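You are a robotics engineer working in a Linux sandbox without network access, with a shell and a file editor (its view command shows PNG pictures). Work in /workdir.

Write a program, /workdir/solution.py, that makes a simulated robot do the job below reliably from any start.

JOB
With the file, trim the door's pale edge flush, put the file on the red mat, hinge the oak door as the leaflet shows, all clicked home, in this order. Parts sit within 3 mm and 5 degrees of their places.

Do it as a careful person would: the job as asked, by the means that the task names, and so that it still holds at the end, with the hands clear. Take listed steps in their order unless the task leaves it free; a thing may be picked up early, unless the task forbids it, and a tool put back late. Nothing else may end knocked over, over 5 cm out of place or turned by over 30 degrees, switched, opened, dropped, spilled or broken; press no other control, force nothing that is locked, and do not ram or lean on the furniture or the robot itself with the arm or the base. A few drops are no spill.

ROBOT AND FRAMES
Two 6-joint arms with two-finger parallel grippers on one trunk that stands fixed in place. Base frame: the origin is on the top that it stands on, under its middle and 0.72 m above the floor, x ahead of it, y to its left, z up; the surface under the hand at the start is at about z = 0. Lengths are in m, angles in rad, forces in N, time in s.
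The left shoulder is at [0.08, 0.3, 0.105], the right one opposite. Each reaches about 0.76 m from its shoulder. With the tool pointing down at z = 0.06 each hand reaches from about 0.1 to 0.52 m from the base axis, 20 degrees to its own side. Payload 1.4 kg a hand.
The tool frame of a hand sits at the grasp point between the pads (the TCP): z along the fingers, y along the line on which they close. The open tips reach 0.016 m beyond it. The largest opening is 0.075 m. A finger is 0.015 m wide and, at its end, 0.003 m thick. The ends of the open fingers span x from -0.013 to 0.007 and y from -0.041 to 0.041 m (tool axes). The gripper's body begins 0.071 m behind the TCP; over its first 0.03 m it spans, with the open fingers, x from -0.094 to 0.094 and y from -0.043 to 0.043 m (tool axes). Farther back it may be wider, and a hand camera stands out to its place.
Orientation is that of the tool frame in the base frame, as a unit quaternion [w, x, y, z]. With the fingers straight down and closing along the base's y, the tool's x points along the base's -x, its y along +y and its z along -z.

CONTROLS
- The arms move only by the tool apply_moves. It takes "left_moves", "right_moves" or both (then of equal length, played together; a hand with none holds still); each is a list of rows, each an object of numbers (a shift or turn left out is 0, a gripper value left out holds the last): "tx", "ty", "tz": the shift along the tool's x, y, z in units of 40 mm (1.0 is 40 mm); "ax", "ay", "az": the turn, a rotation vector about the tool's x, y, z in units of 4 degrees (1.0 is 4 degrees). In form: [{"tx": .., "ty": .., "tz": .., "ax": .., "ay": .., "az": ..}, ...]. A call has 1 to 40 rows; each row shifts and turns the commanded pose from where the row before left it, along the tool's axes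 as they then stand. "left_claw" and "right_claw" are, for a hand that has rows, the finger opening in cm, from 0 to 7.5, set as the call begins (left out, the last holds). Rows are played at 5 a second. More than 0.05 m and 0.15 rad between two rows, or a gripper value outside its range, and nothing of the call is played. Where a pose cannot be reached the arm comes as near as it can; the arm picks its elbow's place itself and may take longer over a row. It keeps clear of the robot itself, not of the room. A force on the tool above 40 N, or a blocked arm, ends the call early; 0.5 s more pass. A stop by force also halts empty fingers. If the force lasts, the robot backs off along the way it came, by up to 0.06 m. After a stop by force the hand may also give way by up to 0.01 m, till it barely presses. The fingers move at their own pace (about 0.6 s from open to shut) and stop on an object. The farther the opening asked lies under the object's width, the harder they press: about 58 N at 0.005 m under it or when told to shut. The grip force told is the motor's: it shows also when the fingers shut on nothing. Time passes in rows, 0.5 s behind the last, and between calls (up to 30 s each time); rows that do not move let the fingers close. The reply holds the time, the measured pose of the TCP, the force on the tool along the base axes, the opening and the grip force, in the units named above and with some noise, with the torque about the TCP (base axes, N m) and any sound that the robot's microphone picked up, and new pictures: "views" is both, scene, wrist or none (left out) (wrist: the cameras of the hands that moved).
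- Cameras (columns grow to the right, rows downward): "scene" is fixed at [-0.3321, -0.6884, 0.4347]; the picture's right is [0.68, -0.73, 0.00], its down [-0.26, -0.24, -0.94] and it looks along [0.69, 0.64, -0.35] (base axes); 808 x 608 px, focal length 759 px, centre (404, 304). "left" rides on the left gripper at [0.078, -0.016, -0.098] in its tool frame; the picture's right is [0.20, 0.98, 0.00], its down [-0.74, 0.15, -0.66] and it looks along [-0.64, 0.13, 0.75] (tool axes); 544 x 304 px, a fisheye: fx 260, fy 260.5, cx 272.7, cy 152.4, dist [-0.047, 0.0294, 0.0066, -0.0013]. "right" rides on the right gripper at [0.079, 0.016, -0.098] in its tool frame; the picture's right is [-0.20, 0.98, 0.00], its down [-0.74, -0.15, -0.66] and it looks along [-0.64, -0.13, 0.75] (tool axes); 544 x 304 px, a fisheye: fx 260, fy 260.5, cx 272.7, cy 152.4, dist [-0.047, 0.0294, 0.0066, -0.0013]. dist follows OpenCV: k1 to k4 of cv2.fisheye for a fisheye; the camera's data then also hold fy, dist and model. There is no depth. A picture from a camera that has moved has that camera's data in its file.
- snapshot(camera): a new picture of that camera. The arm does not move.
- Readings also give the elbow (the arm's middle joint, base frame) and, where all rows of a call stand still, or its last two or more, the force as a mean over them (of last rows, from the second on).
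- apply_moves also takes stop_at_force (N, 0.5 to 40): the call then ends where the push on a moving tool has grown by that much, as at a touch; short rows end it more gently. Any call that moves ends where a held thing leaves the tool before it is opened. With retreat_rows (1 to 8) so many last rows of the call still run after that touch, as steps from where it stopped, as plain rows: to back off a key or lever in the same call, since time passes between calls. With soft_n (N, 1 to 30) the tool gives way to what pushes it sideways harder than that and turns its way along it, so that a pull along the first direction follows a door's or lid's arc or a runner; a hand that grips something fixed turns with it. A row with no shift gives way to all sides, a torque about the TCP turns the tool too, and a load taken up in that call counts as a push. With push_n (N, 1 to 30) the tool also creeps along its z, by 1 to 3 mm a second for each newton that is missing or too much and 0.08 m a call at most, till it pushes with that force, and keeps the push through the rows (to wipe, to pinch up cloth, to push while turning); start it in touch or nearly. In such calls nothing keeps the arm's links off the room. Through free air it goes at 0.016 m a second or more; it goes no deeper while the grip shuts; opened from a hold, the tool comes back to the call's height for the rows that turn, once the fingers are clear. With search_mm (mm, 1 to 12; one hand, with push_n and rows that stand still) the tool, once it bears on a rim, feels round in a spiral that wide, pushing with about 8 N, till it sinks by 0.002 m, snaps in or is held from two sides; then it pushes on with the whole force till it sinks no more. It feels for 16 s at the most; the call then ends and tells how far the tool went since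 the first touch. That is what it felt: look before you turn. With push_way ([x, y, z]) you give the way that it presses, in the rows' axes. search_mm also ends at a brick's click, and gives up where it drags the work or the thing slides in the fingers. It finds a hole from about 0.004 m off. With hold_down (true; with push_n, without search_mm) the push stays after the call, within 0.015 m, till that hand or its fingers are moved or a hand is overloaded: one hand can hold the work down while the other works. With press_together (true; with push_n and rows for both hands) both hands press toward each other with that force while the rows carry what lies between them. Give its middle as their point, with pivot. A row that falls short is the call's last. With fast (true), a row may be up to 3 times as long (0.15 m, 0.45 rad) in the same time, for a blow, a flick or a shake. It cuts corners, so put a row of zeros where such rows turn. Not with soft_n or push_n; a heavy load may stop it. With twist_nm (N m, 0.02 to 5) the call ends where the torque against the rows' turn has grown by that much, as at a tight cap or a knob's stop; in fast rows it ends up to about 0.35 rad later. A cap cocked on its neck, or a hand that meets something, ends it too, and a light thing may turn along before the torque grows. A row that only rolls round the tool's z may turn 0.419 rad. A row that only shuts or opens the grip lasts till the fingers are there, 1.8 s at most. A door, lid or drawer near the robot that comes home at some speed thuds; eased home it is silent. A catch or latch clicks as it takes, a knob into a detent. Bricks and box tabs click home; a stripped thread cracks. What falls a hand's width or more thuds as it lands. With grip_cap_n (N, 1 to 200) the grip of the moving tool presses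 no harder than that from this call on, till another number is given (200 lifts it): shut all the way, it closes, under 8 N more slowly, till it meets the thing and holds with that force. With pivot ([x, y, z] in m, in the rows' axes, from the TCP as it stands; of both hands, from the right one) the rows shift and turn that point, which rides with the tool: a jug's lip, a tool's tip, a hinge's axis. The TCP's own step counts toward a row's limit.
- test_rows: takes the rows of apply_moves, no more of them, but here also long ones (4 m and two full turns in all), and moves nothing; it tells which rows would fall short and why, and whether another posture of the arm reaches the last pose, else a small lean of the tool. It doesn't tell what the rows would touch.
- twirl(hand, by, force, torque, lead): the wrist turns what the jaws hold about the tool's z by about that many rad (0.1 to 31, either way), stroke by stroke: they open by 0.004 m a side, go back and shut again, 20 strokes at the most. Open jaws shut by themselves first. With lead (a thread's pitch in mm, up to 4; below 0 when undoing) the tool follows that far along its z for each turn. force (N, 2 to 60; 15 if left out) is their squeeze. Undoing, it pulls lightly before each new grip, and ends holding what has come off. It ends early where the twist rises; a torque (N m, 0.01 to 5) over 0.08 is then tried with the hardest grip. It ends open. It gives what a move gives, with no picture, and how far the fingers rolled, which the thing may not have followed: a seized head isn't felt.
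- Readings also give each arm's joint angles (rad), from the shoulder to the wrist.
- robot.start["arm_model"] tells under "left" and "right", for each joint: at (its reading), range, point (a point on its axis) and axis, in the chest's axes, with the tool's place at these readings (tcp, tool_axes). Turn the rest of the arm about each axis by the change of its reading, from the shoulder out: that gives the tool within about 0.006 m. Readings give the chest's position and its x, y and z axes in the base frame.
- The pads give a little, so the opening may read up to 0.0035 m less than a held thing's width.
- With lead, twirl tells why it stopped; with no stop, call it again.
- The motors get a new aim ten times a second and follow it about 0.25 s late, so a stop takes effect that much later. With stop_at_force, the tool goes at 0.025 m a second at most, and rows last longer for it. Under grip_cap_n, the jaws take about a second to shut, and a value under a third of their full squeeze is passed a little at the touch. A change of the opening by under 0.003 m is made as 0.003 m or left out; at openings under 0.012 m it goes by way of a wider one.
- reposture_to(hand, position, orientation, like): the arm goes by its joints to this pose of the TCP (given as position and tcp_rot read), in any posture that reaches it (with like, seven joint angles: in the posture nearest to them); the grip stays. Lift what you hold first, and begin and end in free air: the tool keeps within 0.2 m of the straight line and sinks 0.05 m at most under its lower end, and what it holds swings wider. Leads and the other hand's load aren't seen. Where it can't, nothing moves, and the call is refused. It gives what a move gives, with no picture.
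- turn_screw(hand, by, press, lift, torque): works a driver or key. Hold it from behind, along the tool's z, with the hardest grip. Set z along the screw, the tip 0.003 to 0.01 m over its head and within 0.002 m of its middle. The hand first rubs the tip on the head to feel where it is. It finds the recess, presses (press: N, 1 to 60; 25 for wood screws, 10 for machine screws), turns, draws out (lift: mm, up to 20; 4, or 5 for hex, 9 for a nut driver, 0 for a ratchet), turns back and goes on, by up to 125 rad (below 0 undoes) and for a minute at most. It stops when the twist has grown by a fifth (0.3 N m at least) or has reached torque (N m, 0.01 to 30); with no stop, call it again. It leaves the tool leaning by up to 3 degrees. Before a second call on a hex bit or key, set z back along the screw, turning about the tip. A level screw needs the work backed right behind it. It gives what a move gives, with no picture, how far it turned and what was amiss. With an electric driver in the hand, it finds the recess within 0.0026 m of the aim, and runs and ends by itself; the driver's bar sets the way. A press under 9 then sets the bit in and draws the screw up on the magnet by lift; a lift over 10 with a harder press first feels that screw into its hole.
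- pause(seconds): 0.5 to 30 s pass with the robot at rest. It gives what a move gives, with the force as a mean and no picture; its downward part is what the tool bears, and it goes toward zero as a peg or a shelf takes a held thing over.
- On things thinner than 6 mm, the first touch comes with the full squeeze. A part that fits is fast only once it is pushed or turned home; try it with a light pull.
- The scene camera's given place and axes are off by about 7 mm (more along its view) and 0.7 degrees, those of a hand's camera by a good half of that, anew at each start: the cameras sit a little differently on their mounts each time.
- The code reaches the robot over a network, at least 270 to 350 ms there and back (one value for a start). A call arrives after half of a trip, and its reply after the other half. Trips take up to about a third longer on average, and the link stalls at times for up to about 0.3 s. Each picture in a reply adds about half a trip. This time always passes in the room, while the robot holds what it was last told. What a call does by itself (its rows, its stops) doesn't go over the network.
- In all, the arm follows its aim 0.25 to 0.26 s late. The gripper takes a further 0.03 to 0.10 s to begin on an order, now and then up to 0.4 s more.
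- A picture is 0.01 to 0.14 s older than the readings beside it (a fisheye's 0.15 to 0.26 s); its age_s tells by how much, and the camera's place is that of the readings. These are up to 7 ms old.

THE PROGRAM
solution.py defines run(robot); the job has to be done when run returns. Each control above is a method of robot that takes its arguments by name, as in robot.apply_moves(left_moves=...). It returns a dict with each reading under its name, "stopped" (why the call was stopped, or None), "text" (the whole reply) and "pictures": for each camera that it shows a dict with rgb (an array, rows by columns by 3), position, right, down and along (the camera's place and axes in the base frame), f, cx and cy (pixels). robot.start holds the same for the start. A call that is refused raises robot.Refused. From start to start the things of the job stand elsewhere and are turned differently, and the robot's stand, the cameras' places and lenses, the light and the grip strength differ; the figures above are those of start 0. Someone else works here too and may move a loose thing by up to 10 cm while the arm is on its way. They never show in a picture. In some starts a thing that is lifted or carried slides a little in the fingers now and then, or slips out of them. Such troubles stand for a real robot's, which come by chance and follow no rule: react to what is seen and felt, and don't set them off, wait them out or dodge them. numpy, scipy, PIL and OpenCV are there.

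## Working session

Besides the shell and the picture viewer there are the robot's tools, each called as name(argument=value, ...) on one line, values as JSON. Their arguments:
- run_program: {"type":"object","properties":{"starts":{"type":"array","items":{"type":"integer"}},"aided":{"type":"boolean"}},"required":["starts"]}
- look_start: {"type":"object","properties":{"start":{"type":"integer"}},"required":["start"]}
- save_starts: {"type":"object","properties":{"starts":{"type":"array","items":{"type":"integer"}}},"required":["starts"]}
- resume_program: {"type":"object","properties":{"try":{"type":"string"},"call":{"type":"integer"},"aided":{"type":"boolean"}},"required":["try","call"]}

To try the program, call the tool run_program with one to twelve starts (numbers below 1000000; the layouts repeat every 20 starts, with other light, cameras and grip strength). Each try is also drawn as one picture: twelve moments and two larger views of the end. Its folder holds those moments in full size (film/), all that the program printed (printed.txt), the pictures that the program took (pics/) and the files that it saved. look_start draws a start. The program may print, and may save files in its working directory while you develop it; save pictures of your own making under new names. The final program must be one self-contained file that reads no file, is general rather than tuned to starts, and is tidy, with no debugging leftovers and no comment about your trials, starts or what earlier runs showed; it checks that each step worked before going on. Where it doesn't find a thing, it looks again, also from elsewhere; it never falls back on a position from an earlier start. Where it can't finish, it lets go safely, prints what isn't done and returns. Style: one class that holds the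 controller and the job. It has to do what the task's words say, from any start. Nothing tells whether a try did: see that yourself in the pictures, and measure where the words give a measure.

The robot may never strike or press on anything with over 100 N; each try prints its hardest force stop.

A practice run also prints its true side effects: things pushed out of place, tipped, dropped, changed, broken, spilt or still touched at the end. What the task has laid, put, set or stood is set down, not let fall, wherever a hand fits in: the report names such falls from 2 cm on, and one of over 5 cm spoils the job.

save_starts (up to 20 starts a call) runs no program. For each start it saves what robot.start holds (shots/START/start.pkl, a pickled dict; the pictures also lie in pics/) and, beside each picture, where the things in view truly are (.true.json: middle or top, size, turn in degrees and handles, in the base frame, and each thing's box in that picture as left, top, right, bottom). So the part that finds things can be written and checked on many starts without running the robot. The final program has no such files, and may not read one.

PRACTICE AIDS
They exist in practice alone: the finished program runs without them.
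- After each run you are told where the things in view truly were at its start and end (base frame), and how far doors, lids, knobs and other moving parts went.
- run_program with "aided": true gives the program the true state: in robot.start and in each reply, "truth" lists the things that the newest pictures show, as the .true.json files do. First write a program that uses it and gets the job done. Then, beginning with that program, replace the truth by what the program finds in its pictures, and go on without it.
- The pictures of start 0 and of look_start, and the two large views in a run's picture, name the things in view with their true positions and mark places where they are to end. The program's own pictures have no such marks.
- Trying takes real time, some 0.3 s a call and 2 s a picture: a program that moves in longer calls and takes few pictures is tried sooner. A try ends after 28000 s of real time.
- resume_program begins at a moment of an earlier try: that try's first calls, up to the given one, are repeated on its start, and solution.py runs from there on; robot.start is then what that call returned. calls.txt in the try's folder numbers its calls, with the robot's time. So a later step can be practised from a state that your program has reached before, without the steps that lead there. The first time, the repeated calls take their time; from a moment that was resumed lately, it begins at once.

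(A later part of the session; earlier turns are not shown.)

```bash
cd /workdir/dev/src; cat 60_parts.py 80_job.py
```

```text
    # ------------------------------------------------------------------ finding things

    def table_grid(self, height):
        """Points 2 mm apart, at that height over table, board and door."""
        grid = plane_grid(np.arange(-0.4, 0.22, 0.002), np.arange(-0.6, 0.7, 0.002), 0.0)
        grid[..., 2] = cv2.morphologyEx(height_under(self.floor, grid), cv2.MORPH_CLOSE, np.ones((23, 23))) + height
        return grid

    def fit_near(self, shape, views, spot, spread, hints=()):
        """The best pose of a part near spot in the views, and the share of its edges that they confirm."""
        windows = [make_window(view, spot, shape.radius + 1.5 * spread + 0.004) for view in views]
        count, fits = int(2000 + spread ** 2 * 1e7), []
        starts = [rest_guesses(shape, rest, spot, spread, count, self.floor, self.random) for rest in shape.rests]
        for frames in starts + [hint[None] for hint in hints]:
            fits.append(fit_shape(shape, windows, frames, lambda tried: rest_cost(shape, tried, self.floor), self.random))
        frame, score = max(fits, key=lambda fit: fit[1])
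        return levelled(shape, frame), score / len(windows) / shape.table[..., 6].sum(-1).mean()

    def fit_again(self, shape, view, frame, freedom, spread, boxes=(BOARD_BOX, DOOR_BOX)):
        """Like fit_near, for one view of a part that can have moved only a little, in the ways that freedom allows."""
        window = make_window(view, apply(frame, shape.middle), shape.radius + 3 * spread, boxes)
        scale, middle = np.repeat([1, 1 / (shape.radius + 0.006)], 3) * spread, frame @ pose(shape.middle)
        whole = max(edge_match(shape, window, frame[None], 2)[1][0], 0.3 * shape.table[..., 6].sum(-1).mean())

        def cost(tried):
            off = length(twist_between(middle, tried @ pose(shape.middle)) / scale)
            return 0.06 * whole * np.sqrt(off ** 2 + 0.03)

        twists = self.random.normal(size=(1500, 6)) * scale * freedom * self.random.random((1500, 1)) * 1.5
        best, _ = fit_shape(shape, [window], nudged(middle, twists) @ pose(-shape.middle), cost, self.random, freedom)
        return best, fit_score(shape, [window], best[None], 2)[0] / whole

    def fit_file(self, views):
        """The file's pose, by its black handle and grey blade, and how well they show."""
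        grid = self.table_grid(0.008)
        marks = sum(file_marks(view, grid) for view in views)
        marks = cv2.GaussianBlur((marks[..., :2] - 0.35 * marks[..., 2:]) / np.maximum(marks[..., 2:], 1), (0, 0), 2.5)
        along = np.arange(-0.182, 0.16, 0.008)
        wanted = np.c_[np.select([along < -0.086, along < -0.06], [1, -2], -0.1), 0.6 * (along > -0.07)]
        handles = grid[::2, ::2][widened(marks[..., 0], 15)[::2, ::2] > 0.1]
        if not len(handles):
            return None, 0
        tried = np.c_[handles[self.random.integers(len(handles), size=32000), :2], self.random.uniform(0, 2 * np.pi, 32000)]
        for scatter in (0.012, 0.006, 0.003, 0.0015, 0.0007):
            ways = np.c_[np.cos(tried[:, 2]), np.sin(tried[:, 2])]
            points = tried[:, None, :2] + (along[:, None] + 0.135) * ways[:, None]
            scores = (sample(marks, (points - grid[0, 0, :2])[..., ::-1] / 0.002) * wanted).sum((1, 2))
            best = tried[np.argsort(-scores)[:40]]
            tried = np.repeat(best, 200, 0) + self.random.normal(size=(8000, 3)) * scatter * (1, 1, 6)
        x, y, yaw = best[0]
        spot = (x + 0.127 * np.cos(yaw), y + 0.127 * np.sin(yaw), 0)
        return laid_file(self.shapes["file"], spot, np.degrees(yaw), self.floor), scores.max() / wanted.clip(0).sum() / 0.65

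    def known(self, name):
        return [part for part in self.parts if part.shape.name == name]

    def missing(self, name):
        return len(self.known(name)) < (1 if name == "file" else len(HOLDERS[name]))

    def forget(self, part):
        self.parts = [other for other in self.parts if other is not part]

    def is_free(self, spot, margin, without=None):
        """Whether spot lies clear of the known things, the robot's own feet and the leaflets."""
        taken = any(length(apply(part.pose, points) - spot).min() < margin for part in self.parts if part is not without
                    for points in [part.shape.middle] + [solid.points for solid in part.shape.solids])
        on_plate = any((np.abs(spot - self.foot(hand))[:2] < (0.045, 0.108)).all() for hand in HANDS)
        return not (taken or on_plate or spot[0] > 0.17 or apply(self.board, spot)[0] < 0.06)

    def candidates(self, shape, views):
        """Poses in which the views may show such a part, the likeliest first."""
        if shape.name == "file":
            frame, share = self.fit_file(views)
            return [frame] if share > 0.18 else []
        grid, spread = self.table_grid(0.012), 0.028 if shape.name == "hinge" else 0.011
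        patches = [patch for view in views for patch in blobs(view, grid, 1 if shape.name == "pin" else -1)]
        homes = [pose((*middle, BOARD_TOP)) for middle in HOLDERS[shape.name]]
        spots = [(apply(frame, shape.middle), 0.002, [frame]) for frame in homes]
        for _, spot in sorted(patches, key=lambda patch: -patch[0]):
            if all(length(spot - other) > spread for other, _, hints in spots if not hints) and self.is_free(spot, 0.011):
                spots.append((spot, spread, []))
        fits = []
        for spot, reach, hints in spots[:16]:
            shown = [in_sight(view, ring(spot + 0.006 * EZ, 0.014, 8)[0]).mean() for view in views]
            near = sorted((length(view.frame[:3, 3] - spot) / shown[i], i) for i, view in enumerate(views) if shown[i] > 0.3)
            near = [views[i] for distance, i in near[:3] if distance < 1.35 * near[0][0]]
            if near and not any(length(apply(frame, shape.middle) - spot) < shape.radius for share, frame in fits if share > 0.2):
                frame, share = self.fit_near(shape, near, spot, reach, hints)
                if share > 0 and not hints:
                    frame, share = self.fit_near(shape, near, apply(frame, shape.middle), 0.008, [frame])
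                fits.append((share, frame))
        return [frame for share, frame in sorted(fits, key=lambda fit: -fit[0]) if share > 0.09]

    def examine(self, part):
        """Settles a loose thing's pose by close views from two sides; tells whether it is there."""
        shape, spot = part.shape, apply(part.pose, part.shape.middle)
        if shape.name == "file":
            views = self.views_of(apply(part.pose, -0.09 * EX), (-20, 20), 0.27)
            frame, share = self.fit_file(views) if views else (None, 0)
        else:
            views = self.views_of(spot, (-45, 45), 0.18)
            frame, share = self.fit_near(shape, views, spot, 0.008, [part.pose]) if views else (None, 0)
        self.note("examine", part, frame, share)
        if share < (0.14 if shape.name == "pin" else 0.2):
            return False
        moved = apply(frame, shape.middle) - spot
        part.in_hole &= length(moved[:2]) < 0.004 and frame[2, 2] > 0.94
        part.trusted &= length(moved) < 0.004
        part.pose, part.sharp = frame, shape.name == "file" or part.in_hole or self.is_free(spot + moved, 0.005, part)
        return part.sharp

    def search(self, names, spots, swerves):
        """Looks at spots, and adds those of the missing things that show there."""
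        if not any(map(self.missing, names)):
            return
        spots = [np.r_[spot[:2], height_under(self.floor, np.array(spot)) + 0.01] for spot in spots]
        views = [view for spot in spots for view in self.views_of(spot, swerves, 0.25)]
        for name in filter(self.missing, names if views else ()):
            shape, tried = self.shapes[name], []
            for frame in self.candidates(shape, views):
                spot = apply(frame, shape.middle)
                if self.missing(name) and self.is_free(spot, 0.006) and all(length(spot - other) > 0.008 for other in tried):
                    part = Record(shape=shape, pose=frame, sharp=False, trusted=False, in_hole=False, seated=False, in_hand=None)
                    self.parts.append(part)
                    tried.append(spot)
                    if not self.examine(part):
                        self.forget(part)

    def find(self, names, spot=None):
        """Looks for what is missing: round spot, where such things are kept, and then all over."""
        if spot is not None:
            self.search(names, [spot], (-50, 0, 50))
        self.search(names, [(-0.05, MAT_Y)] if names == ["file"] else NEAR_SPOTS, (0,))
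        for swerve in (35, -35):
            self.search(names, NEAR_SPOTS[::-1], (swerve,))
            self.search(names, FAR_SPOTS, (-swerve / 2,))

    def find_again(self, part, spot):
        self.forget(part)
        self.find([part.shape.name], spot)

    def note(self, *a):
        pass

    # ------------------------------------------------------------------ the job

    def put_aside(self, hand):
        """Leaves what the hand holds on the nearest free place; looks for it if it has slipped out."""
        part, spot = self.arms[hand].held, self.tool(hand)[:3, 3]
        if part is None:
            return
        frames = np.array([part.pose] + self.resting_poses(part)[0])
        costs = self.pose_costs(hand, frames @ inverse(part.in_hand), part.width + FINGER_ROOM, self.room())
        costs += 10 * length(frames[:, :3, 3] - spot) + 2 * length(twist_between(self.held_pose(hand), frames)[:, 3:])
        for frame in frames[np.argsort(costs)[:3]]:
            if self.holds(hand) and self.leave(hand, frame):
                return
        spot = self.tool(hand)[:3, 3]
        self.let_go(hand, 0.06)
        self.find_again(part, spot)

    def leave(self, hand, frame):
        in_cup = self.arms[hand].held.shape.name == "hinge" and frame[2, 3] > DOOR_TOP - 0.003
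        return self.insert(hand, frame) if in_cup else self.put_down(hand, frame)

    def advance(self, part, seat):
        """Takes a loose thing one stage on its way to seat, and leaves the hand empty; tells whether it is there."""
        if not part.sharp and not self.examine(part):
            self.find_again(part, part.pose[:3, 3])
            return False
        if part.in_hole:
            part.sharp = self.clicked = False
            part.seated = self.tap_home(part, seat)
            part.pose = seat if part.seated else part.pose
            return part.seated
        plan = self.best_plan(part, seat)
        self.note("plan", part, plan)
        if not np.isfinite(plan.cost):
            part.sharp = False
            return False
        part.pose = part.pose @ plan.twin
        done = self.pick(plan.hand, part, plan.grip)
        if done and plan.final and part.shape.name != "file":
            part.seated = done = self.insert(plan.hand, plan.target)
        elif done:
            done = self.leave(plan.hand, plan.target)
        self.put_aside(plan.hand)
        return done and plan.final

    def hinge_door(self):
        """Fits hinges, pins and covers in the leaflet's order; returns what is not done."""
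        seats = [Record(name=name, pose=pose(np.add((CUP_X, y, DOOR_TOP), offset)), part=None, tries=0)
                 for name, offsets in SEATS.items() for y in (-CUP_Y, CUP_Y) for offset in offsets]
        while True:
            empty = [seat for seat in seats if not any(
                part.seated and length(part.pose[:3, 3] - seat.pose[:3, 3]) < 0.005 for part in self.known(seat.name))]
            if not empty:
                return None
            seat = min((seat for seat in empty if seat.name == empty[0].name), key=lambda seat: seat.tries // 8)
            if all(part.seated for part in self.known(seat.name)):
                self.find([seat.name])
            loose = [part for part in self.known(seat.name) if not part.seated]
            if not loose or seat.tries >= 16:
                return f"not every {seat.name} is fitted, and the steps after that are left"
            if not any(part is seat.part for part in loose):
                seat.part = min(loose, key=lambda part: self.plan(part, seat.pose, False).cost)
            seat.tries += 1
            self.advance(seat.part, seat.pose)

    def proud_places(self):
        """Where along the door's edge the pale band still stands over the top, or could not be seen."""
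        ys = np.arange(-0.144, 0.145, 0.002)
        ridges, distances = np.ones(len(ys)), np.full(len(ys), 0.26)
        for y, swerve in ((-0.1, 10), (0, 20), (0.1, 25), (-0.12, -10), (0.12, -10), (-0.05, 30), (0.05, -20)):
            if (distances[np.abs(ys - y) < 0.05] >= 0.26).any():
                for view in self.views_of(np.array([EDGE_X, y, DOOR_TOP]), (swerve,), 0.18, True):
                    ridge, seen = ridge_heights(view, ys)
                    distance = length(np.stack(np.broadcast_arrays(EDGE_X, ys, DOOR_TOP), 1) - view.frame[:3, 3])
                    nearer = seen & (distance < distances)
                    ridges[nearer], distances[nearer] = ridge[nearer], distance[nearer]
        self.note("ridges", ridges)
        return ys[np.convolve(ridges > 0.13, np.ones(9), "same") >= 7]

    def stroke_costs(self, in_hand, ends, room):
        """For strokes between the ends at each of several yaws: their cost, and the file's poses at the ends."""
        yaws, short, ys = combinations(np.arange(-47.5, 76, 5), (0, 0.01, 0.02, 0.03), ends)
        frames = shifted(filing_pose(ys, yaws), -np.outer(short, EY))
        costs = self.pose_costs("right", frames @ inverse(in_hand), 0.025, room) + np.abs(yaws - 50) / 80 + 300 * short
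        handle = self.shapes["file"].outline[self.shapes["file"].outline[:, 0] < FILE_GRIP - 0.02]
        costs[gap_under(room[2], apply(frames, handle)) < 0.002] = np.inf
        return costs.reshape(-1, len(ends)).sum(1), frames.reshape(-1, len(ends), 4, 4)

    def filing_grip(self, file, stretches):
        """The grip, from the handle's side, that suits both the file as it lies and the strokes; None if none does."""
        grips, room = file.shape.grips, self.room(file)
        costs = self.grip_costs("right", file.shape, file.pose[None], room)[0][0]
        usable = np.flatnonzero(np.isfinite(costs) & (grips.frames[:, 0, 0] < 0) & (abs(grips.frames[:, 0, 2] - 0.4) < 0.15))
        totals = [costs[grip] + sum(min(self.stroke_costs(inverse(grips.frames[grip]), ends, room)[0].min(), 50)
                                    for ends in stretches) + 30 * abs(grips.frames[grip, 0, 2] - 0.42) for grip in usable]
        return usable[np.argmin(totals)] if totals else None

    def file_stretch(self, ends):
        """Draws the held file to and fro over a stretch of the edge; tells whether the grip was still fit for it."""
        file = self.arms["right"].held
        costs, frames = self.stroke_costs(file.in_hand, ends, self.room())
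        first, last = frames[costs.argmin()]
        self.note("stretch", ends, heading(first), costs.min())
        if not np.isfinite(costs.min()) or self.hover("right", shifted(first, 0.015 * EZ)) is None:
            return self.holds("right")
        if abs(file.creep) > 8:
            return False
        shares = np.tile((0, 1 / 3, 2 / 3, 1, 1, 1, 2 / 3, 1 / 3, 0, 0), 3)
        forces = np.outer(np.tile((1, 1, 1, 1, 0.7, -1, -1, -1, -1, -0.7), 3), 3 * EY) + (0.6, 0, -6.5)
        stroke, contact = last[:3, 3] - first[:3, 3], apply(file.in_hand, filing_contact(heading(first)))
        tools, sound = shifted(first @ inverse(file.in_hand), np.outer(shares, stroke)), True
        self.move("right", tools[0], step=0.008)
        for _ in range(round(0.3 / length(stroke))):
            sound = self.press("right", contact, tools, forces) and self.holds("right")
            miss = self.held_pose("right")[:3, 3] - first[:3, 3]
            self.note("stroked", first)
            if not sound or miss[2] < -0.006:
                self.shunned.append(("right", tools[0]))
                sound = False
                break
            tools = shifted(tools, -0.5 * miss[0] * EX)
        if self.holds("right"):
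            self.move("right", shifted(self.tool("right"), 0.012 * EZ), step=0.01)
        return sound

    def find_file(self):
        """The file, where it was just seen; None if it is nowhere."""
        for _ in range(3):
            self.find(["file"])
            for file in self.known("file"):
                if file.sharp or self.examine(file):
                    return file
                self.find_again(file, file.pose[:3, 3])
        return None

    def trim_edge(self):
        """Files the edge flush; returns what is not done."""
        bounds = np.linspace(-DOOR_HALF[1], DOOR_HALF[1], 7)
        todo = stretches = [(first - 0.005, last + 0.005) for first, last in zip(bounds, bounds[1:])]
        for _ in range(20):
            file = self.find_file()
            if file is None:
                return "the file was not found"
            grip = self.filing_grip(file, todo)
            if grip is None:
                self.advance(file, self.file_place)
            elif self.pick("right", file, grip):
                while todo and self.file_stretch(todo[0]):
                    todo = todo[1:]
                self.put_down("right", self.file_place)
            self.put_aside("right")
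            if not todo:
                places = self.proud_places()
                todo = [ends for ends in stretches if ((places > ends[0] + 0.004) & (places < ends[1] - 0.004)).any()]
            if not todo:
                return None
        return "the edge is not flush all along"

    def put_file_back(self):
        """Makes sure that the file lies on the mat; returns what is not done."""
        for _ in range(8):
            for file in self.known("file"):
                file.sharp = False
            file = self.find_file()
            if file is None:
                return "the file was not found again"
            if (np.abs(twist_between(self.file_place, file.pose)) < (0.022, 0.028, 0.006, 0.2, 0.06, 0.2)).all():
                return None
            self.advance(file, self.file_place)
        return "the file is not on the mat"

    def do_job(self):
        """Returns what is not done, or None."""
        if not self.get_bearings():
            return "the job board was not found"
        self.search(list(HOLDERS), NEAR_SPOTS, (0,))
        trouble = self.trim_edge() or self.put_file_back()
        if trouble:
            return trouble + ", so the door is not hinged"
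        self.find(list(HOLDERS))
        return self.hinge_door() or self.put_file_back()

    def run(self):
        try:
            trouble = self.do_job()
        except self.robot.Refused as refusal:
            trouble = f"the robot refused a move ({refusal})"
        for hand in sorted(HANDS, key=lambda hand: self.arms[hand].parked):
            self.put_aside(hand)
            if self.arms[hand].sighted:
                self.park(hand)
        print(f"Not done: {trouble}." if trouble else "The edge is flush, the file is on the mat and the door is hinged.")


def run(robot):
    DoorJob(robot).run()
```

```bash
cd /workdir/dev/src; cat 70_handling.py 50_sight.py
```

```text
    # ------------------------------------------------------------------ choosing grips

    def grip_costs(self, hand, shape, frames, room, most=3):
        """The cost of each grip (up to a cost of its own of most) on each pose of a part, and the twin which gives it."""
        frames, grips = frames[:, None] @ shape.twins, shape.grips
        closing, along = (frames[..., 2, :3] @ grips.frames[:, :3, axis].T for axis in (1, 2))
        level = np.abs(closing) < np.where((np.arange(len(frames)) == 0)[:, None, None] | (grips.costs > 3), 0.55, 0.1)
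        state, twin, grip = np.nonzero((along < -0.62) & level & (grips.costs <= most))
        costs = np.full(along.shape, np.inf)
        costs[state, twin, grip] = self.pose_costs(hand, frames[state, twin] @ grips.frames[grip],
                                                   grips.widths[grip] + FINGER_ROOM, room)
        costs += 3 * np.abs(closing)
        return costs.min(1), costs.argmin(1)

    def resting_poses(self, part):
        """Poses in which a part can be left for a new grip, and what each one costs."""
        shape, frames, costs = part.shape, [], []
        spots = [(CUP_X, CUP_Y), (CUP_X, -CUP_Y)] if shape.name == "hinge" else RESTING_SPOTS
        for x, y in spots if shape.name != "file" else ():
            if self.is_free(np.array([x, y, height_under(self.floor, np.array([x, y])) + 0.01]), 0.025, part):
                for rest, cost in zip(shape.rests, shape.rest_costs):
                    yaws = np.arange(0.0, 360 / (len(shape.twins) if abs(rest[2, 2]) > 0.99 else 1), 15)
                    frames += list(dropped(shape, pose((x, y, 0), turn_about(EZ, yaws) @ rest), self.floor))
                    costs += [cost] * len(yaws)
        return frames, costs

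    def plan(self, part, seat, resting, most=3, without=None):
        """The next stage of a part's cheapest way to seat: by which hand and grip, from which twin, to where."""
        shape, room = part.shape, self.room(without or part)
        frames, extra = self.resting_poses(part) if resting else ([], [])
        frames, extra = np.array([part.pose, seat] + frames), np.array([np.inf, 0] + extra)
        costs, twins = map(np.array, zip(*(self.grip_costs(hand, shape, frames, room, most) for hand in HANDS)))
        costs[:, 1, shape.grips.costs >= ROUGH] = np.inf
        left = np.where(extra == 0, 0, np.inf)
        for _ in range(4):
            onward = costs + (left + extra)[:, None]
            whole = costs + onward.min(1, keepdims=True) + shape.grips.costs
            left = np.where(extra == 0, 0, whole.min((0, 2)))
        side, grip = np.unravel_index(whole[:, 0].argmin(), whole[:, 0].shape)
        state = onward[side, :, grip].argmin()
        return Record(cost=left[0], hand=HANDS[side], grip=grip, twin=shape.twins[twins[side, 0, grip]],
                      target=frames[state] @ shape.twins[twins[side, state, grip]], final=state == 1)

    def best_plan(self, part, seat):
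        """A plan without a new grip on the way if that is easy, and with awkward grips only if nothing else does."""
        for resting, most, easy in ((False, 3, 4), (True, 3, 10), (True, 9, np.inf)):
            plan = self.plan(part, seat, resting, most)
            if plan.cost < easy:
                break
        return plan

    # ------------------------------------------------------------------ taking and leaving things

    def pick(self, hand, part, grip):
        """Takes a thing by that grip and lifts it; tells whether it is in the hand."""
        shape, arm = part.shape, self.arms[hand]
        frame, width = shape.grips.frames[grip], shape.grips.widths[grip]
        opening, tool = width + (0.025 if shape.name == "file" else FINGER_ROOM), part.pose @ frame
        if not self.travel(hand, backed_off(tool, 0.03), claw=opening, picture=True):
            self.shunned.append((hand, tool))
            return False
        freedom = np.array([1, 1, 0, 0, 0, len(shape.twins) < 3])
        found, share = self.fit_again(shape, self.look(hand), part.pose, freedom, 0.006 if shape.name == "file" else 0.0025)
        self.note("hover", part, found, share)
        part.sharp = False
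        if share > 0.08:
            part.pose = found if len(shape.twins) < 3 else pose(found[:3, 3], part.pose[:3, :3])
        elif not part.trusted:
            part.trusted = True
            return False
        part.trusted = False
        tool = part.pose @ frame
        if self.move(hand, backed_off(tool, 0.012), backed_off(tool, 0.001), step=0.012, rest=1):
            self.settle(hand, tool, 0.0007, 3)
            self.send(hand, [], 1, rest=5, claw=0)
            part.width, part.grip = width, inverse(frame)
            slip = twist_between(part.grip, inverse(self.tool(hand)) @ part.pose)
            arm.held, part.in_hand = part, nudged(part.grip, slip * IN_FINGERS)
            part.taken, arm.side = part.in_hand, None
            self.note("shut", part, hand, tool)
            if self.holds(hand) and self.opening(hand) < width + 0.002:
                self.move(hand, shifted(self.tool(hand), 0.022 * EZ), step=0.01, rest=2)
                if self.tool(hand)[2, 3] > tool[2, 3] + 0.01:
                    return self.holds(hand)
        self.shunned.append((hand, tool))
        self.let_go(hand, opening)
        return False

    def holds(self, hand):
        part = self.arms[hand].held
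        return part is not None and bool(self.opening(hand) > part.width - 0.0055)

    def held_pose(self, hand):
        return self.tool(hand) @ self.arms[hand].held.in_hand

    def let_go(self, hand, opening):
        """Eases the hand, opens it and takes it up and away."""
        arm = self.arms[hand]
        if self.holds(hand):
            arm.held.pose = self.held_pose(hand)
        if arm.held is not None:
            arm.held.in_hand, arm.held = None, None
        self.press(hand, TIP, self.tool(hand), np.zeros(3), rest=2)
        self.send(hand, [], 1, rest=5, claw=opening)
        tool = self.tool(hand)
        self.move(hand, backed_off(tool, 0.012), backed_off(tool, 0.03), step=0.008)

    def check_grip(self, hand):
        """Looks where the hand is, and how a hinge or the file sits in it; the fingers hide smaller parts."""
        part, view = self.arms[hand].held, self.look(hand)
        close = Record(**dict(vars(view), frame=self.mount(hand)))
        if part.shape.name in ("file", "hinge"):
            part.creep, found, share = best_turn(part.shape, close, PINCH, EY, part.taken, np.arange(-30, 30.1, 1))
            if part.shape.name == "hinge":
                found, share = self.fit_again(part.shape, close, found, IN_FINGERS, 0.002, ())
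            self.note("in hand", part, found, share)
            part.in_hand = found if share > 0.06 or part.shape.name == "file" else part.in_hand
        return view

    def hover(self, hand, frame):
        """Brings the held thing to frame, checked by a look; returns the last view, or None if it cannot."""
        part, view = self.arms[hand].held, None
        for go in (self.travel, self.move, self.move):
            options = dict(picture=True) if go == self.travel else dict(picture=True, rest=2)
            if not go(hand, frame @ inverse(part.in_hand), **options) or not self.holds(hand):
                self.shunned += [(hand, frame @ inverse(part.in_hand))] * self.holds(hand)
                return None
            view = self.check_grip(hand)
            miss = twist_between(frame, self.held_pose(hand))
            if length(miss[:3]) < 0.006 and length(miss[3:]) < 0.07:
                break
        return view

    def bear(self, hand, frame, forces, **options):
        """Presses with the held thing's lowest point, which is meant to be as in frame."""
        part = self.arms[hand].held
        lowest = part.in_hand[:3, 3] + part.in_hand[:3, 2] * part.shape.corners[:, 2].min() * (frame[2, 2] > 0.9)
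        return self.press(hand, lowest, frame @ inverse(part.in_hand), forces, **options) and self.holds(hand)

    def put_down(self, hand, frame):
        """Sets the held thing down on level ground; tells whether it got there."""
        part = self.arms[hand].held
        if not self.holds(hand) or self.hover(hand, shifted(frame, 0.012 * EZ)) is None:
            return False
        if not self.move(hand, shifted(frame, 0.001 * EZ) @ inverse(part.in_hand), step=0.005):
            return False
        self.bear(hand, frame, np.outer((2.5, 4), -EZ), rest=2)
        self.let_go(hand, part.width + FINGER_ROOM + 0.004)
        return True

    # ------------------------------------------------------------------ putting parts into their holes

    def shake(self, hand, frame, way, rows, swing, sweep):
        """Rubs the held part over frame, quickly along way and slowly across it, and looks where it then is.

        Returns how far the arm's readings put it off frame.
        """
        k = np.arange(rows + 1)
        quick = swing * (-1) ** (k // 2) * np.clip(np.minimum((k - 1) / 4, (rows - k) / 5), 0, 1)
        slow, down = sweep * np.sin(2 * np.pi * k / rows), np.interp(k, (rows - 6, rows), (4.5, 7))
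        self.bear(hand, frame, np.c_[quick, slow, down] @ np.array([way, np.cross(EZ, way), -EZ]), rest=1, picture=True)
        drift = self.held_pose(hand)[:3, 3] - frame[:3, 3]
        self.check_grip(hand)
        self.note("shake", hand, frame, drift)
        return drift

    def seek_hole(self, hand, mouth, way):
        """Feels for the hole with the held part, whose pose at the hole's mouth is given; tells whether it sank in."""
        part, lead = self.arms[hand].held, np.zeros(3)
        if not self.move(hand, shifted(mouth, -0.001 * EZ) @ inverse(part.in_hand), step=0.006):
            return False
        for rows, swing, sweep in ((12, 1.8, 0), (34, 2.2, 0.9), (34, 2.6, 1.3)):
            drift = self.shake(hand, shifted(mouth, lead), way, rows, swing, sweep) + lead
            miss = self.held_pose(hand)[:3, 3] - mouth[:3, 3]
            sunk = miss[2] < -SUNK[part.shape.name]
            if self.clicked or not self.holds(hand) or length(miss[:2]) > (0.0045 if sunk else 0.009):
                return self.clicked
            if sunk:
                return True
            lead = lead - 0.6 * np.clip(drift, -0.003, 0.003) * (1, 1, 0)
        return False

    def push_home(self, hand, name, spot, tool):
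        """Pushes down ever harder with that spot of the tool until the part clicks, and eases off again."""
        for force in PUSHES[name]:
            if self.clicked or not self.press(hand, spot, tool, np.outer(force - np.array([6, 3, 0]), -EZ), rest=3):
                break
            self.note("push", hand, tool, force)
        self.press(hand, spot, tool, np.outer((12, 7, 3), -EZ), rest=1)

    def work_home(self, hand, seat, way):
        """Shakes the held part down its hole and pushes it, unless the tool leans too far; tells whether it sits."""
        part = self.arms[hand].held
        for swing in (1.2, 1.7):
            if self.clicked or not self.holds(hand):
                break
            level = 0 if part.shape.name == "hinge" else max(self.held_pose(hand)[2, 3] - seat[2, 3], 0)
            self.shake(hand, shifted(seat, level * EZ), way, 20, swing, swing)
            frame = self.held_pose(hand)
            if part.shape.name == "hinge":
                if length(frame[:3, 3] - seat[:3, 3]) < 0.004 and frame[2, 2] > np.cos(np.radians(5)):
                    return self.holds(hand)
            elif self.clicked or self.tool(hand)[2, 2] > -0.85:
                break
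            else:
                tool = pose(frame[:3, 3], seat[:3, :3]) @ inverse(part.in_hand)
                self.push_home(hand, part.shape.name, part.in_hand[:3, 3], tool)
        return self.clicked

    def tap_home(self, part, seat):
        """Pushes with shut fingertips on a part that stands in its hole; tells whether it clicked."""
        top = seat[:3, 3] + part.shape.corners[:, 2].max() * EZ - 0.005 * EX * (part.shape.name == "cover")
        for swing in (0, 1.2, 2):
            plan = self.plan(Record(**dict(vars(part), pose=seat)), seat, False, without=part)
            hand, rotation = plan.hand, (plan.target @ part.shape.grips.frames[plan.grip])[:3, :3]
            tip = TIP - 0.0045 * (1 + np.clip(10 * rotation[2, 0], -1, 1)) * EX
            tool = pose(top + 0.003 * EZ, rotation) @ pose(-tip)
            if self.clicked or not np.isfinite(plan.cost):
                break
            if not self.travel(hand, shifted(tool, 0.018 * EZ), claw=0, picture=True):
                self.shunned.append((hand, tool))
                continue
            self.look(hand)
            self.settle(hand, shifted(tool, 0.008 * EZ), 0.001, 2)
            k = np.arange(14 if swing else 3)
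            rub = swing * np.c_[(-1) ** (k // 2), (-1) ** (k // 3), 0 * k] * (k < 12)[:, None]
            touched = self.move(hand, tool, step=0.004) and self.press(hand, tip, tool, rub - 7 * EZ, rest=1)
            gone = apply(self.tool(hand), tip)[2] < top[2] - 0.0045
            self.note("tap", (apply(self.tool(hand), tip) - top) * 1000)
            if touched and not gone:
                self.push_home(hand, part.shape.name, tip, tool)
            self.move(hand, shifted(tool, 0.025 * EZ), step=0.01)
            if gone:
                part.in_hole = False
                break
        return self.clicked

    def withdraw(self, hand):
        k = np.arange(11)
        frames = shifted(self.held_pose(hand), np.outer(k, 0.0015 * EZ))
        part, forces = self.arms[hand].held, np.c_[0.7 * (-1) ** k, 0.7 * (-1) ** (k // 2), 2 + 0 * k] * (k < 8)[:, None]
        self.press(hand, part.in_hand[:3, 3], frames @ inverse(part.in_hand), forces)

    def insert(self, hand, seat):
        """Puts the held part into its hole and home; tells whether it sits. A part that is stuck is never pulled."""
        part = self.arms[hand].held
        name, depth = part.shape.name, -part.shape.corners[:, 2].min()
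        cup = np.array([CUP_X, np.sign(seat[1, 3]) * CUP_Y, seat[2, 3]])
        way = EX if name == "hinge" else unit(seat[:3, 3] - cup)
        self.clicked = False
        for attempt in range(3):
            mouth = shifted(seat, np.r_[self.random.normal(size=2) * 0.0006 * attempt, depth])
            view = self.hover(hand, shifted(mouth, 0.009 * EZ))
            yaw = self.hinge_yaw(view, cup[1]) if view and name == "pin" else 0.0
            if view is None or yaw is None:
                return False
            mouth = shifted(mouth, (turn_about(EZ, yaw) - np.eye(3)) @ (seat[:3, 3] - cup))
            if self.seek_hole(hand, mouth, way):
                home = self.work_home(hand, seat, way)
                if home or name != "hinge":
                    self.let_go(hand, part.width + FINGER_ROOM)
                    part.pose, part.in_hole = seat, name != "hinge"
                    return home or self.tap_home(part, seat)
            if not self.holds(hand):
                return False
            self.withdraw(hand)
        return False

    def hinge_yaw(self, view, y):
        """How far the hinge in the cup at y is turned (degrees); None if it has to be seated anew."""
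        cup = np.array([CUP_X, y, DOOR_TOP])
        hinge = min(self.known("hinge"), key=lambda hinge: length(hinge.pose[:3, 3] - cup))
        if any(pin.seated and length(pin.pose[:3, 3] - cup) < 0.04 for pin in self.known("pin")):
            return 0.0
        yaw, hinge.pose, share = best_turn(hinge.shape, view, cup, EZ, pose(cup), np.arange(-70, 70.1, 0.5))
        self.note("yaw", y, yaw, share)
        hinge.seated = abs(yaw) < 12 and share > 0.05
        return yaw if hinge.seated else None
    # ------------------------------------------------------------------ seeing where the hands are

    def find_board(self, views, weights):
        """Lays the mat's outline over the red that the views show; tells whether it fits."""
        step, best = 0.004, (0, None)
        xs, ys = np.arange(0.0, 0.64, step), np.arange(-0.7, 0.25, step)
        size = np.round(np.array(MAT_HALF) * 2 / step).astype(int)
        outline = np.pad(np.ones(size, np.float32), 8, constant_values=-3)
        for yaw in np.radians(np.arange(-20, 21, 2)):
            grid = plane_grid(xs, ys, MAT_TOP) @ turn(EZ * yaw).T
            red = sum(weight * sample(redness(view.rgb), project(view, grid)) for view, weight in zip(views, weights))
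            scores = cv2.GaussianBlur(cv2.matchTemplate(red, outline, cv2.TM_CCORR), (0, 0), 2)
            if scores.max() > best[0]:
                row, column = np.unravel_index(scores.argmax(), scores.shape) + (np.array(outline.shape) - 1) / 2
                middle = np.array([xs[0] + row * step, ys[0] + column * step - MAT_Y, 0])
                best = (scores.max(), pose(turn(EZ * yaw) @ middle, turn(EZ * yaw)))
        if best[0] < 0.15 * size.prod():
            return False
        self.board = best[1]
        return True

    def gripper_mask(self, view, tool, opening):
        """Where the picture shows the gripper itself or lies outside the lens."""
        rows, columns = np.indices(view.rgb.shape[:2])
        mask = (np.hypot(columns - view.centre[0], rows - view.centre[1]) > 268).astype(np.uint8)
        mask[:2] = mask[-2:] = 1
        hulls = [[(x, y, -0.072) for x in (-0.09, 0.008) for y in np.linspace(-0.05, 0.05, 7)]]
        for sign in (1, -1):
            sections = [[(x, sign * (opening / 2 + y), z) for x in (back, front) for y in (0, thick)]
                        for z, back, front, thick in FINGER]
            hulls += [first + second for first, second in zip(sections, sections[1:])]
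        for hull in hulls:
            fill_hull(mask, view, apply(tool, hull))
        return mask

    def calibrate_mount(self, hand, picture):
        """Places the camera on the hand by where it sees the open fingertips."""
        arm = self.arms[hand]
        view = make_view(picture, arm.mount)
        tips = TIP + np.outer((1, -1), EY) * (self.opening(hand) / 2 + 0.0015)
        found = [find_tip(view, pixel) for pixel in project(view, tips)]
        if any(pixel is None for pixel in found):
            return
        frame = arm.mount
        for _ in range(4):
            miss = (project(view, tips, frame) - found).ravel()
            slopes = np.stack([(project(view, tips, shifted(frame, 1e-6 * axis)) - found).ravel() - miss
                               for axis in np.eye(3)], 1) / 1e-6
            frame = shifted(frame, -np.linalg.lstsq(slopes, miss, rcond=None)[0])
        if np.abs(miss).max() < 1.5 and length(frame[:3, 3] - arm.mount[:3, 3]) < 0.02:
            arm.tips.append(frame[:3, 3])
            arm.mount = pose(np.median(arm.tips, 0), frame[:3, :3])

    def picture(self, hand):
        """The picture that came with the last move, or else a new one."""
        pictures, self.reading = self.reading.get("pictures") or {}, dict(self.reading, pictures=None)
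        if hand not in pictures:
            reply = self.robot.snapshot(camera=hand)
            self.listen(reply)
            pictures = reply["pictures"]
        return pictures[hand]

    def look(self, hand):
        """A picture from the hand, with the camera placed by the board's edges; an unstrained arm learns from it."""
        arm, picture = self.arms[hand], self.picture(hand)
        joints = self.read_joints(hand) - arm.strain
        if len(arm.tips) < 5 and self.opening(hand) > 0.07:
            self.calibrate_mount(hand, picture)
        tool, points, axes = self.true_chain(hand, joints)
        view = make_view(picture, tool @ self.mount(hand))
        view.hand, view.smooth = hand, cv2.GaussianBlur(view.rgb.astype(np.float32), (0, 0), 0.7)
        view.gripper = self.gripper_mask(view, tool, self.opening(hand))
        view.blocked = cv2.dilate(self.hidden(view, tool), np.ones((9, 9), np.uint8))

        eye = view.frame[:3, 3]
        by_joint = np.vstack([np.cross(axes, eye - points).T, axes.T])
        by_mount = np.vstack([np.cross(tool[:3, :3].T, eye - apply(tool, TIP)).T, tool[:3, :3]])
        by_lean = np.vstack([np.cross((EX, EY), eye - points[0]).T, np.eye(3, 2)])
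        slopes = np.hstack([np.eye(6, 3), by_joint, (by_joint * self.loads(arm, joints))[:, 1:5], by_mount, by_lean])
        doubt = slopes @ arm.doubt @ slopes.T + by_joint @ by_joint.T * 0.002 ** 2 + np.diag([4e-4] * 3 + [1e-3] * 3) ** 2
        doubt += (by_joint * arm.strain) @ (by_joint * arm.strain).T / 4
        fits = [fit_board(view, doubt, np.zeros(6), (7, 4, 3, 2.5))]
        if fits[0][2] < 0.9:
            twists = self.random.normal(size=(7, 6)) @ np.linalg.cholesky(doubt).T * np.linspace(0, 1.5, 7)[:, None]
            fits += [fit_board(view, doubt, twist, (3, 2.5, 2.5)) for twist in twists]
        if max(fit[2] for fit in fits) < 0.7 or not arm.sighted:
            fits += [fit_board(view, doubt, twist, (7, 4, 3, 2.5)) for twist in rough_twists(view, 3 * doubt, self.random)]
        twist, left, view.agree = max(fits, key=lambda fit: fit[2])
        view.twist, view.doubt = twist, doubt
        if view.agree > (0.35 if arm.sighted else 0.6):
            gain = arm.doubt @ slopes.T @ np.linalg.inv(doubt) * (not np.any(arm.strain))
            arm.errors = arm.errors + gain @ twist
            arm.doubt = arm.doubt - gain @ (doubt - left) @ gain.T + np.diag(0.05 * gain @ twist) ** 2
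            arm.sighted, view.frame, view.doubt = True, nudged(view.frame, twist), left
        view.tool = view.frame @ inverse(self.mount(hand))
        arm.local = inverse(self.true_chain(hand, joints)[0]) @ view.tool
        return view

    def hidden(self, view, tool):
        """Where the gripper or a known part may hide the board's edges."""
        mask, held = view.gripper.copy(), self.arms[view.hand].held
        for part in self.parts:
            frame = tool @ part.in_hand if part is held else part.pose
            if (frame[:3, 3] - view.frame[:3, 3]) @ view.frame[:3, 2] > 0.03:
                for solid in part.shape.solids:
                    fill_hull(mask, view, apply(frame, solid.corners))
        return mask

    def get_bearings(self):
        """Finds the board, and lets each arm learn its errors from a few looks at it."""
        views, weights = [make_view(self.robot.start["pictures"][camera]) for camera in ("scene", "right")], [1, 0.2]
        for x, y in ((0.3, -0.3), (0.3, -0.15), (0.28, -0.42)):
            self.move("right", tool_pose((x, y, 0.22), 0, 15), rest=2, picture=True)
            views, weights = views + [make_view(self.picture("right"))], weights + [0.3]
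            if self.find_board(views, weights):
                break
        else:
            return False
        for hand, side in (("right", -1), ("left", 1)):
            arm = self.arms[hand]
            stations = ((-0.05, 0.13, 0.2, -15, 15), (-0.1, 0.13, 0.13, -70, 10), (-0.03, 0.12, 0.12, 20, 20),
                        (-0.08, 0.25, 0.13, 0, 0), (-0.05, 0.05, 0.17, -30, 10), (-0.02, 0.2, 0.17, -45, 10))
            for count, (x, y, z, yaw, pitch) in enumerate(stations):
                joints = self.solve(hand, tool_pose((x, side * y, z), side * yaw, pitch))
                if self.slack(hand, joints) > 0 and (count < 4 or not arm.sighted):
                    self.swing(hand, joints, rest=2, picture=True)
                    self.look(hand)
            if not arm.sighted:
                return False
            if hand == "right":
                self.board = self.board @ pose(-arm.errors[:3] * (1, 1, 0))
                arm.errors[:2] = 0
                self.park(hand)
        return True
```

```bash
cd /workdir; cat dev/exp.py; cat dev/full.py; cat dev/t74.py; for s in 161 170; do echo == $s; wc -l runs/031_start$s/trace.txt; done
```

```text
import os, time, glob
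from util import *
class Cap(Exception): pass
class Spy:
    """counts calls, keeps replies"""
    def __init__(s,robot,n=0): s.n0=n; s.cap=10**9; s.t0=time.time(); s.wait=0; s.tcap=10**9; s.r=robot; s.start=robot.start; s.Refused=robot.Refused; s.n=n; s.job=None; s.last=robot.start; s.truth=robot.start.get('truth') or []
    def __getattr__(s,name):
        f=getattr(s.r,name)
        def g(**k):
            if s.n-s.n0>=s.cap or time.time()-s.t0>s.tcap: raise Cap()
            t=time.time(); o=f(**k); s.wait+=time.time()-t; s.n+=1; s.last=o
            with open('log.pkl','ab') as F: pickle.dump((s.n,name,k,{a:b for a,b in o.items() if a!='pictures'}),F)
            if 'truth' in o and o.get('pictures'): s.truth=o['truth']
            odd=[l[:170] for l in o['text'].split('\n') if 'heard' in l or 'out of reach' in l]
            if o.get('stopped') or odd: say(s.n,'!!',(o.get('stopped') or '')[:170],*odd)
            return o
        return g
def say(*a):
    with open('trace.txt','a') as F: print(*a,file=F)
def mm(v,k=1): return np.round(np.asarray(v)*1e3,k).tolist() if k else np.round(np.asarray(v)*1e3).astype(int).tolist()
def tw(a,b): return np.round(twist_between(a,b)*[1e3,1e3,1e3,57.3,57.3,57.3],1).tolist()
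def tilt(F): return np.degrees(np.arccos(np.clip(F[2,2],-1,1)))
def tp(T): return 'y%.0f p%.0f s%.0f'%(np.degrees(np.arctan2(-T[0,1],T[1,1])),np.degrees(np.arcsin(-T[2,0])),np.degrees(np.arcsin(T[2,1])))
def ps(F): return '%s t%.0f h%.0f'%(mm(F[:3,3],0),tilt(F),heading(F))
class Exp(DoorJob):
    def __init__(s,robot,resume=None):
        if resume:
            s.__dict__.update(load(resume)); n=s.robot; s.robot=Spy(robot,n[0]); s.robot.start=n[1]; s.nv=1000; s.reading=robot.start
            s.shapes,s.floor,s.gripper=make_shapes(),make_floor(),make_gripper()
            for p in s.parts: p.shape=s.shapes[p.shape.name]; p.in_hole=getattr(p,"in_hole",False)
            s.clicked=False; s.file_place=laid_file(s.shapes["file"],(0,MAT_Y,0),30.,s.floor)
            for a in s.arms.values(): a.side=getattr(a,'side',None)
        else:
            super().__init__(Spy(robot)); s.nv=0
            s.num=int(os.getcwd().split('start')[1].split('_')[0]); s.origin=true_board(s.num)
    def checkpoint(s,name):
        d=dict(s.__dict__); d['robot']=(s.robot.n,s.robot.start)
        for k in ('shapes','floor','gripper'): d.pop(k)
        pickle.dump(d,open(f'ck_{name}.pkl','wb')); (name[0]!='p') and say('checkpoint',name,'call',s.robot.n,s.clock())
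    def look(s,hand,*a,**k):
        v=super().look(hand,*a,**k); s.nv+=1
        d=Record(**{k:x for k,x in vars(v).items() if k not in('smooth','blocked','gripper')}); d.truth=s.robot.truth; d.origin=s.origin; d.opening=s.opening(hand); d.call=s.robot.n
        d.mount=s.mount(hand); h=s.arms[hand].held; d.held=h and (h.shape.name,h.in_hand); d.parts=[(p.shape.name,p.pose,p.seated) for p in s.parts if p is not h]
        pickle.dump(d,open(f'v{s.nv:03d}.pkl','wb')); s.last=v
        if v.agree<.6 or length(v.twist[:3])>.003 and s.nv>8 and not np.any(s.arms[hand].strain): say(s.robot.n,f'   look v{s.nv} agree {v.agree:.2f} twist',mm(v.twist[:3]))
        return v
    def vs(s,shape,F):
        L=[t for t in s.robot.truth if t['name'].split()[-1]==shape.name and 'goal' not in t['name']]
        if not L or F is None: return 'no truth'
        c=apply(F,shape.corners); c=(c.min(0)+c.max(0))/2 if 0 else apply(F,shape.middle)
        t=min(L,key=lambda t:length(np.array(t['centre'])-s.origin-c))
        return 'err %s t%s y%s'%(mm(c+s.origin-t['centre']),t['tilt'],t['yaw'])
    def note(s,what,*a):
        n=s.robot.n
        if what in('examine','hover'): p,F,sh=a; say(n,f'v{s.nv}',what,p.shape.name,F is not None and ps(F),'share %.2f'%sh,s.vs(p.shape,F),*(['moved',tw(p.pose,F)] if what=='hover' else []))
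        elif what=='in hand':
            p,F,sh=a; h=[h for h in HANDS if s.arms[h].held is p][0]; d=tw(p.in_hand,F)
            say(n,f'v{s.nv}',' in hand',d[0::2],'share %.2f'%sh,'agree %.2f'%s.last.agree,ps(s.tool(h)@F),s.vs(p.shape,s.tool(h)@F))
        elif what=='shut': p,h,T=a; say(n,' shut miss',tw(T,s.tool(h)),'w',s.opening(h))
        elif what=='shake': h,F,d=a; H=s.held_pose(h); say(n,f'v{s.nv}   shake drift',mm(d),'seen',tw(F,H),'agree %.2f'%s.last.agree,s.vs(s.arms[h].held.shape,H))
        elif what=='push': say(n,'   push',a[2],tw(a[1],s.tool(a[0]))[:3],'F',s.reading[a[0]+'_force'])
        elif what=='stroked':
            d=tw(a[0],s.held_pose('right'))
            if max(map(abs,d))>7: say(n,'   stroked',d)
        elif what=='plan':
            p,q=a; G=p.shape.grips.frames[q.grip]; s.checkpoint(f'p{n}')
            say(n,'PLAN',p.shape.name,ps(p.pose),'c %.1f'%q.cost,q.hand,'g%.0f/%.1f'%(p.shape.grips.widths[q.grip]*1e3,p.shape.grips.costs[q.grip]),tp(p.pose@q.twin@G),'->',ps(q.target),tp(q.target@G),'final' if q.final else 'stage')
        elif what=='ridges': say(n,'ridges',np.round(a[0][::5]*100).astype(int).tolist())
        else: say(n,'  ',what,*[np.round(x,3) if not isinstance(x,str) else x for x in a])
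    def trim_edge(s):
        s.checkpoint('trim'); return super().trim_edge()
    def hinge_door(s):
        s.checkpoint('hinge'); return super().hinge_door()

    def clock(s): return 'real %.0f wait %.0f cpu %.0f'%(time.time()-s.robot.t0,s.robot.wait,time.process_time())
    def go(s,f,calls=700,secs=2400):
        import cProfile,traceback
        s.robot.cap,s.robot.tcap=calls,secs; pr=cProfile.Profile(time.process_time)
        try: say('RESULT',pr.runcall(f))
        except Cap: say('CAPPED')
        except Exception: say(traceback.format_exc())
        pr.dump_stats('prof'); say('end call',s.robot.n,s.clock()); print(*open('trace.txt').readlines()[-2:])
import sys, os; sys.path.insert(0,'/workdir/dev')
from exp import *
class E(Exp):
    def work_home(s,hand,seat,way):
        ok=super().work_home(hand,seat,way); p=s.arms[hand].held
        if ok and p.shape.name=='hinge' and s.num in (162,163):
            T=pose(s.held_pose(hand)[:3,3],seat[:3,:3])@inverse(p.in_hand)
            for f in (16,22,28):
                s.press(hand,p.in_hand[:3,3],T,np.outer((f-6,f-3,f),-EZ),rest=3); say('   hinge push',f,s.clicked,s.reading[hand+'_force'])
            s.press(hand,p.in_hand[:3,3],T,np.outer((18,12,7,3),-EZ),rest=1)
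        return ok
def run(robot):
    j=E(robot); j.go(j.run,900,3000)
from exp import *
import sys
d=glob.glob('/workdir/runs/'+sys.argv[1]+'*')[0]; a,b=int(sys.argv[2]),int(sys.argv[3]); h=sys.argv[4]
o=true_board(int(d.split('start')[1]))
for n,name,k,r in calls(d):
    if a<=n<=b:
        w,x,y,z=r[h+'_tcp_rot']; T=pose(np.array(r[h+'_position'])-o,Rotation.from_quat([x,y,z,w]).as_matrix())
        t=[(mm(np.array(t['centre'])-o,0),t['tilt'],t['yaw']) for t in r.get('truth') or [] if t['name'].endswith(sys.argv[5])] if len(sys.argv)>5 else ''
        print(n,name[:5],len(k.get(h+'_moves',[])),k.get(h+'_claw',''),'t%.0f'%r['time'],mm(T[:3,3],0),tp(T),'w',r[h+'_grip_width'],'F',r[h+'_force'],(r['stopped'] or '')[:70],t)
== 161
147 runs/031_start161/trace.txt
== 170
155 runs/031_start170/trace.txt
```

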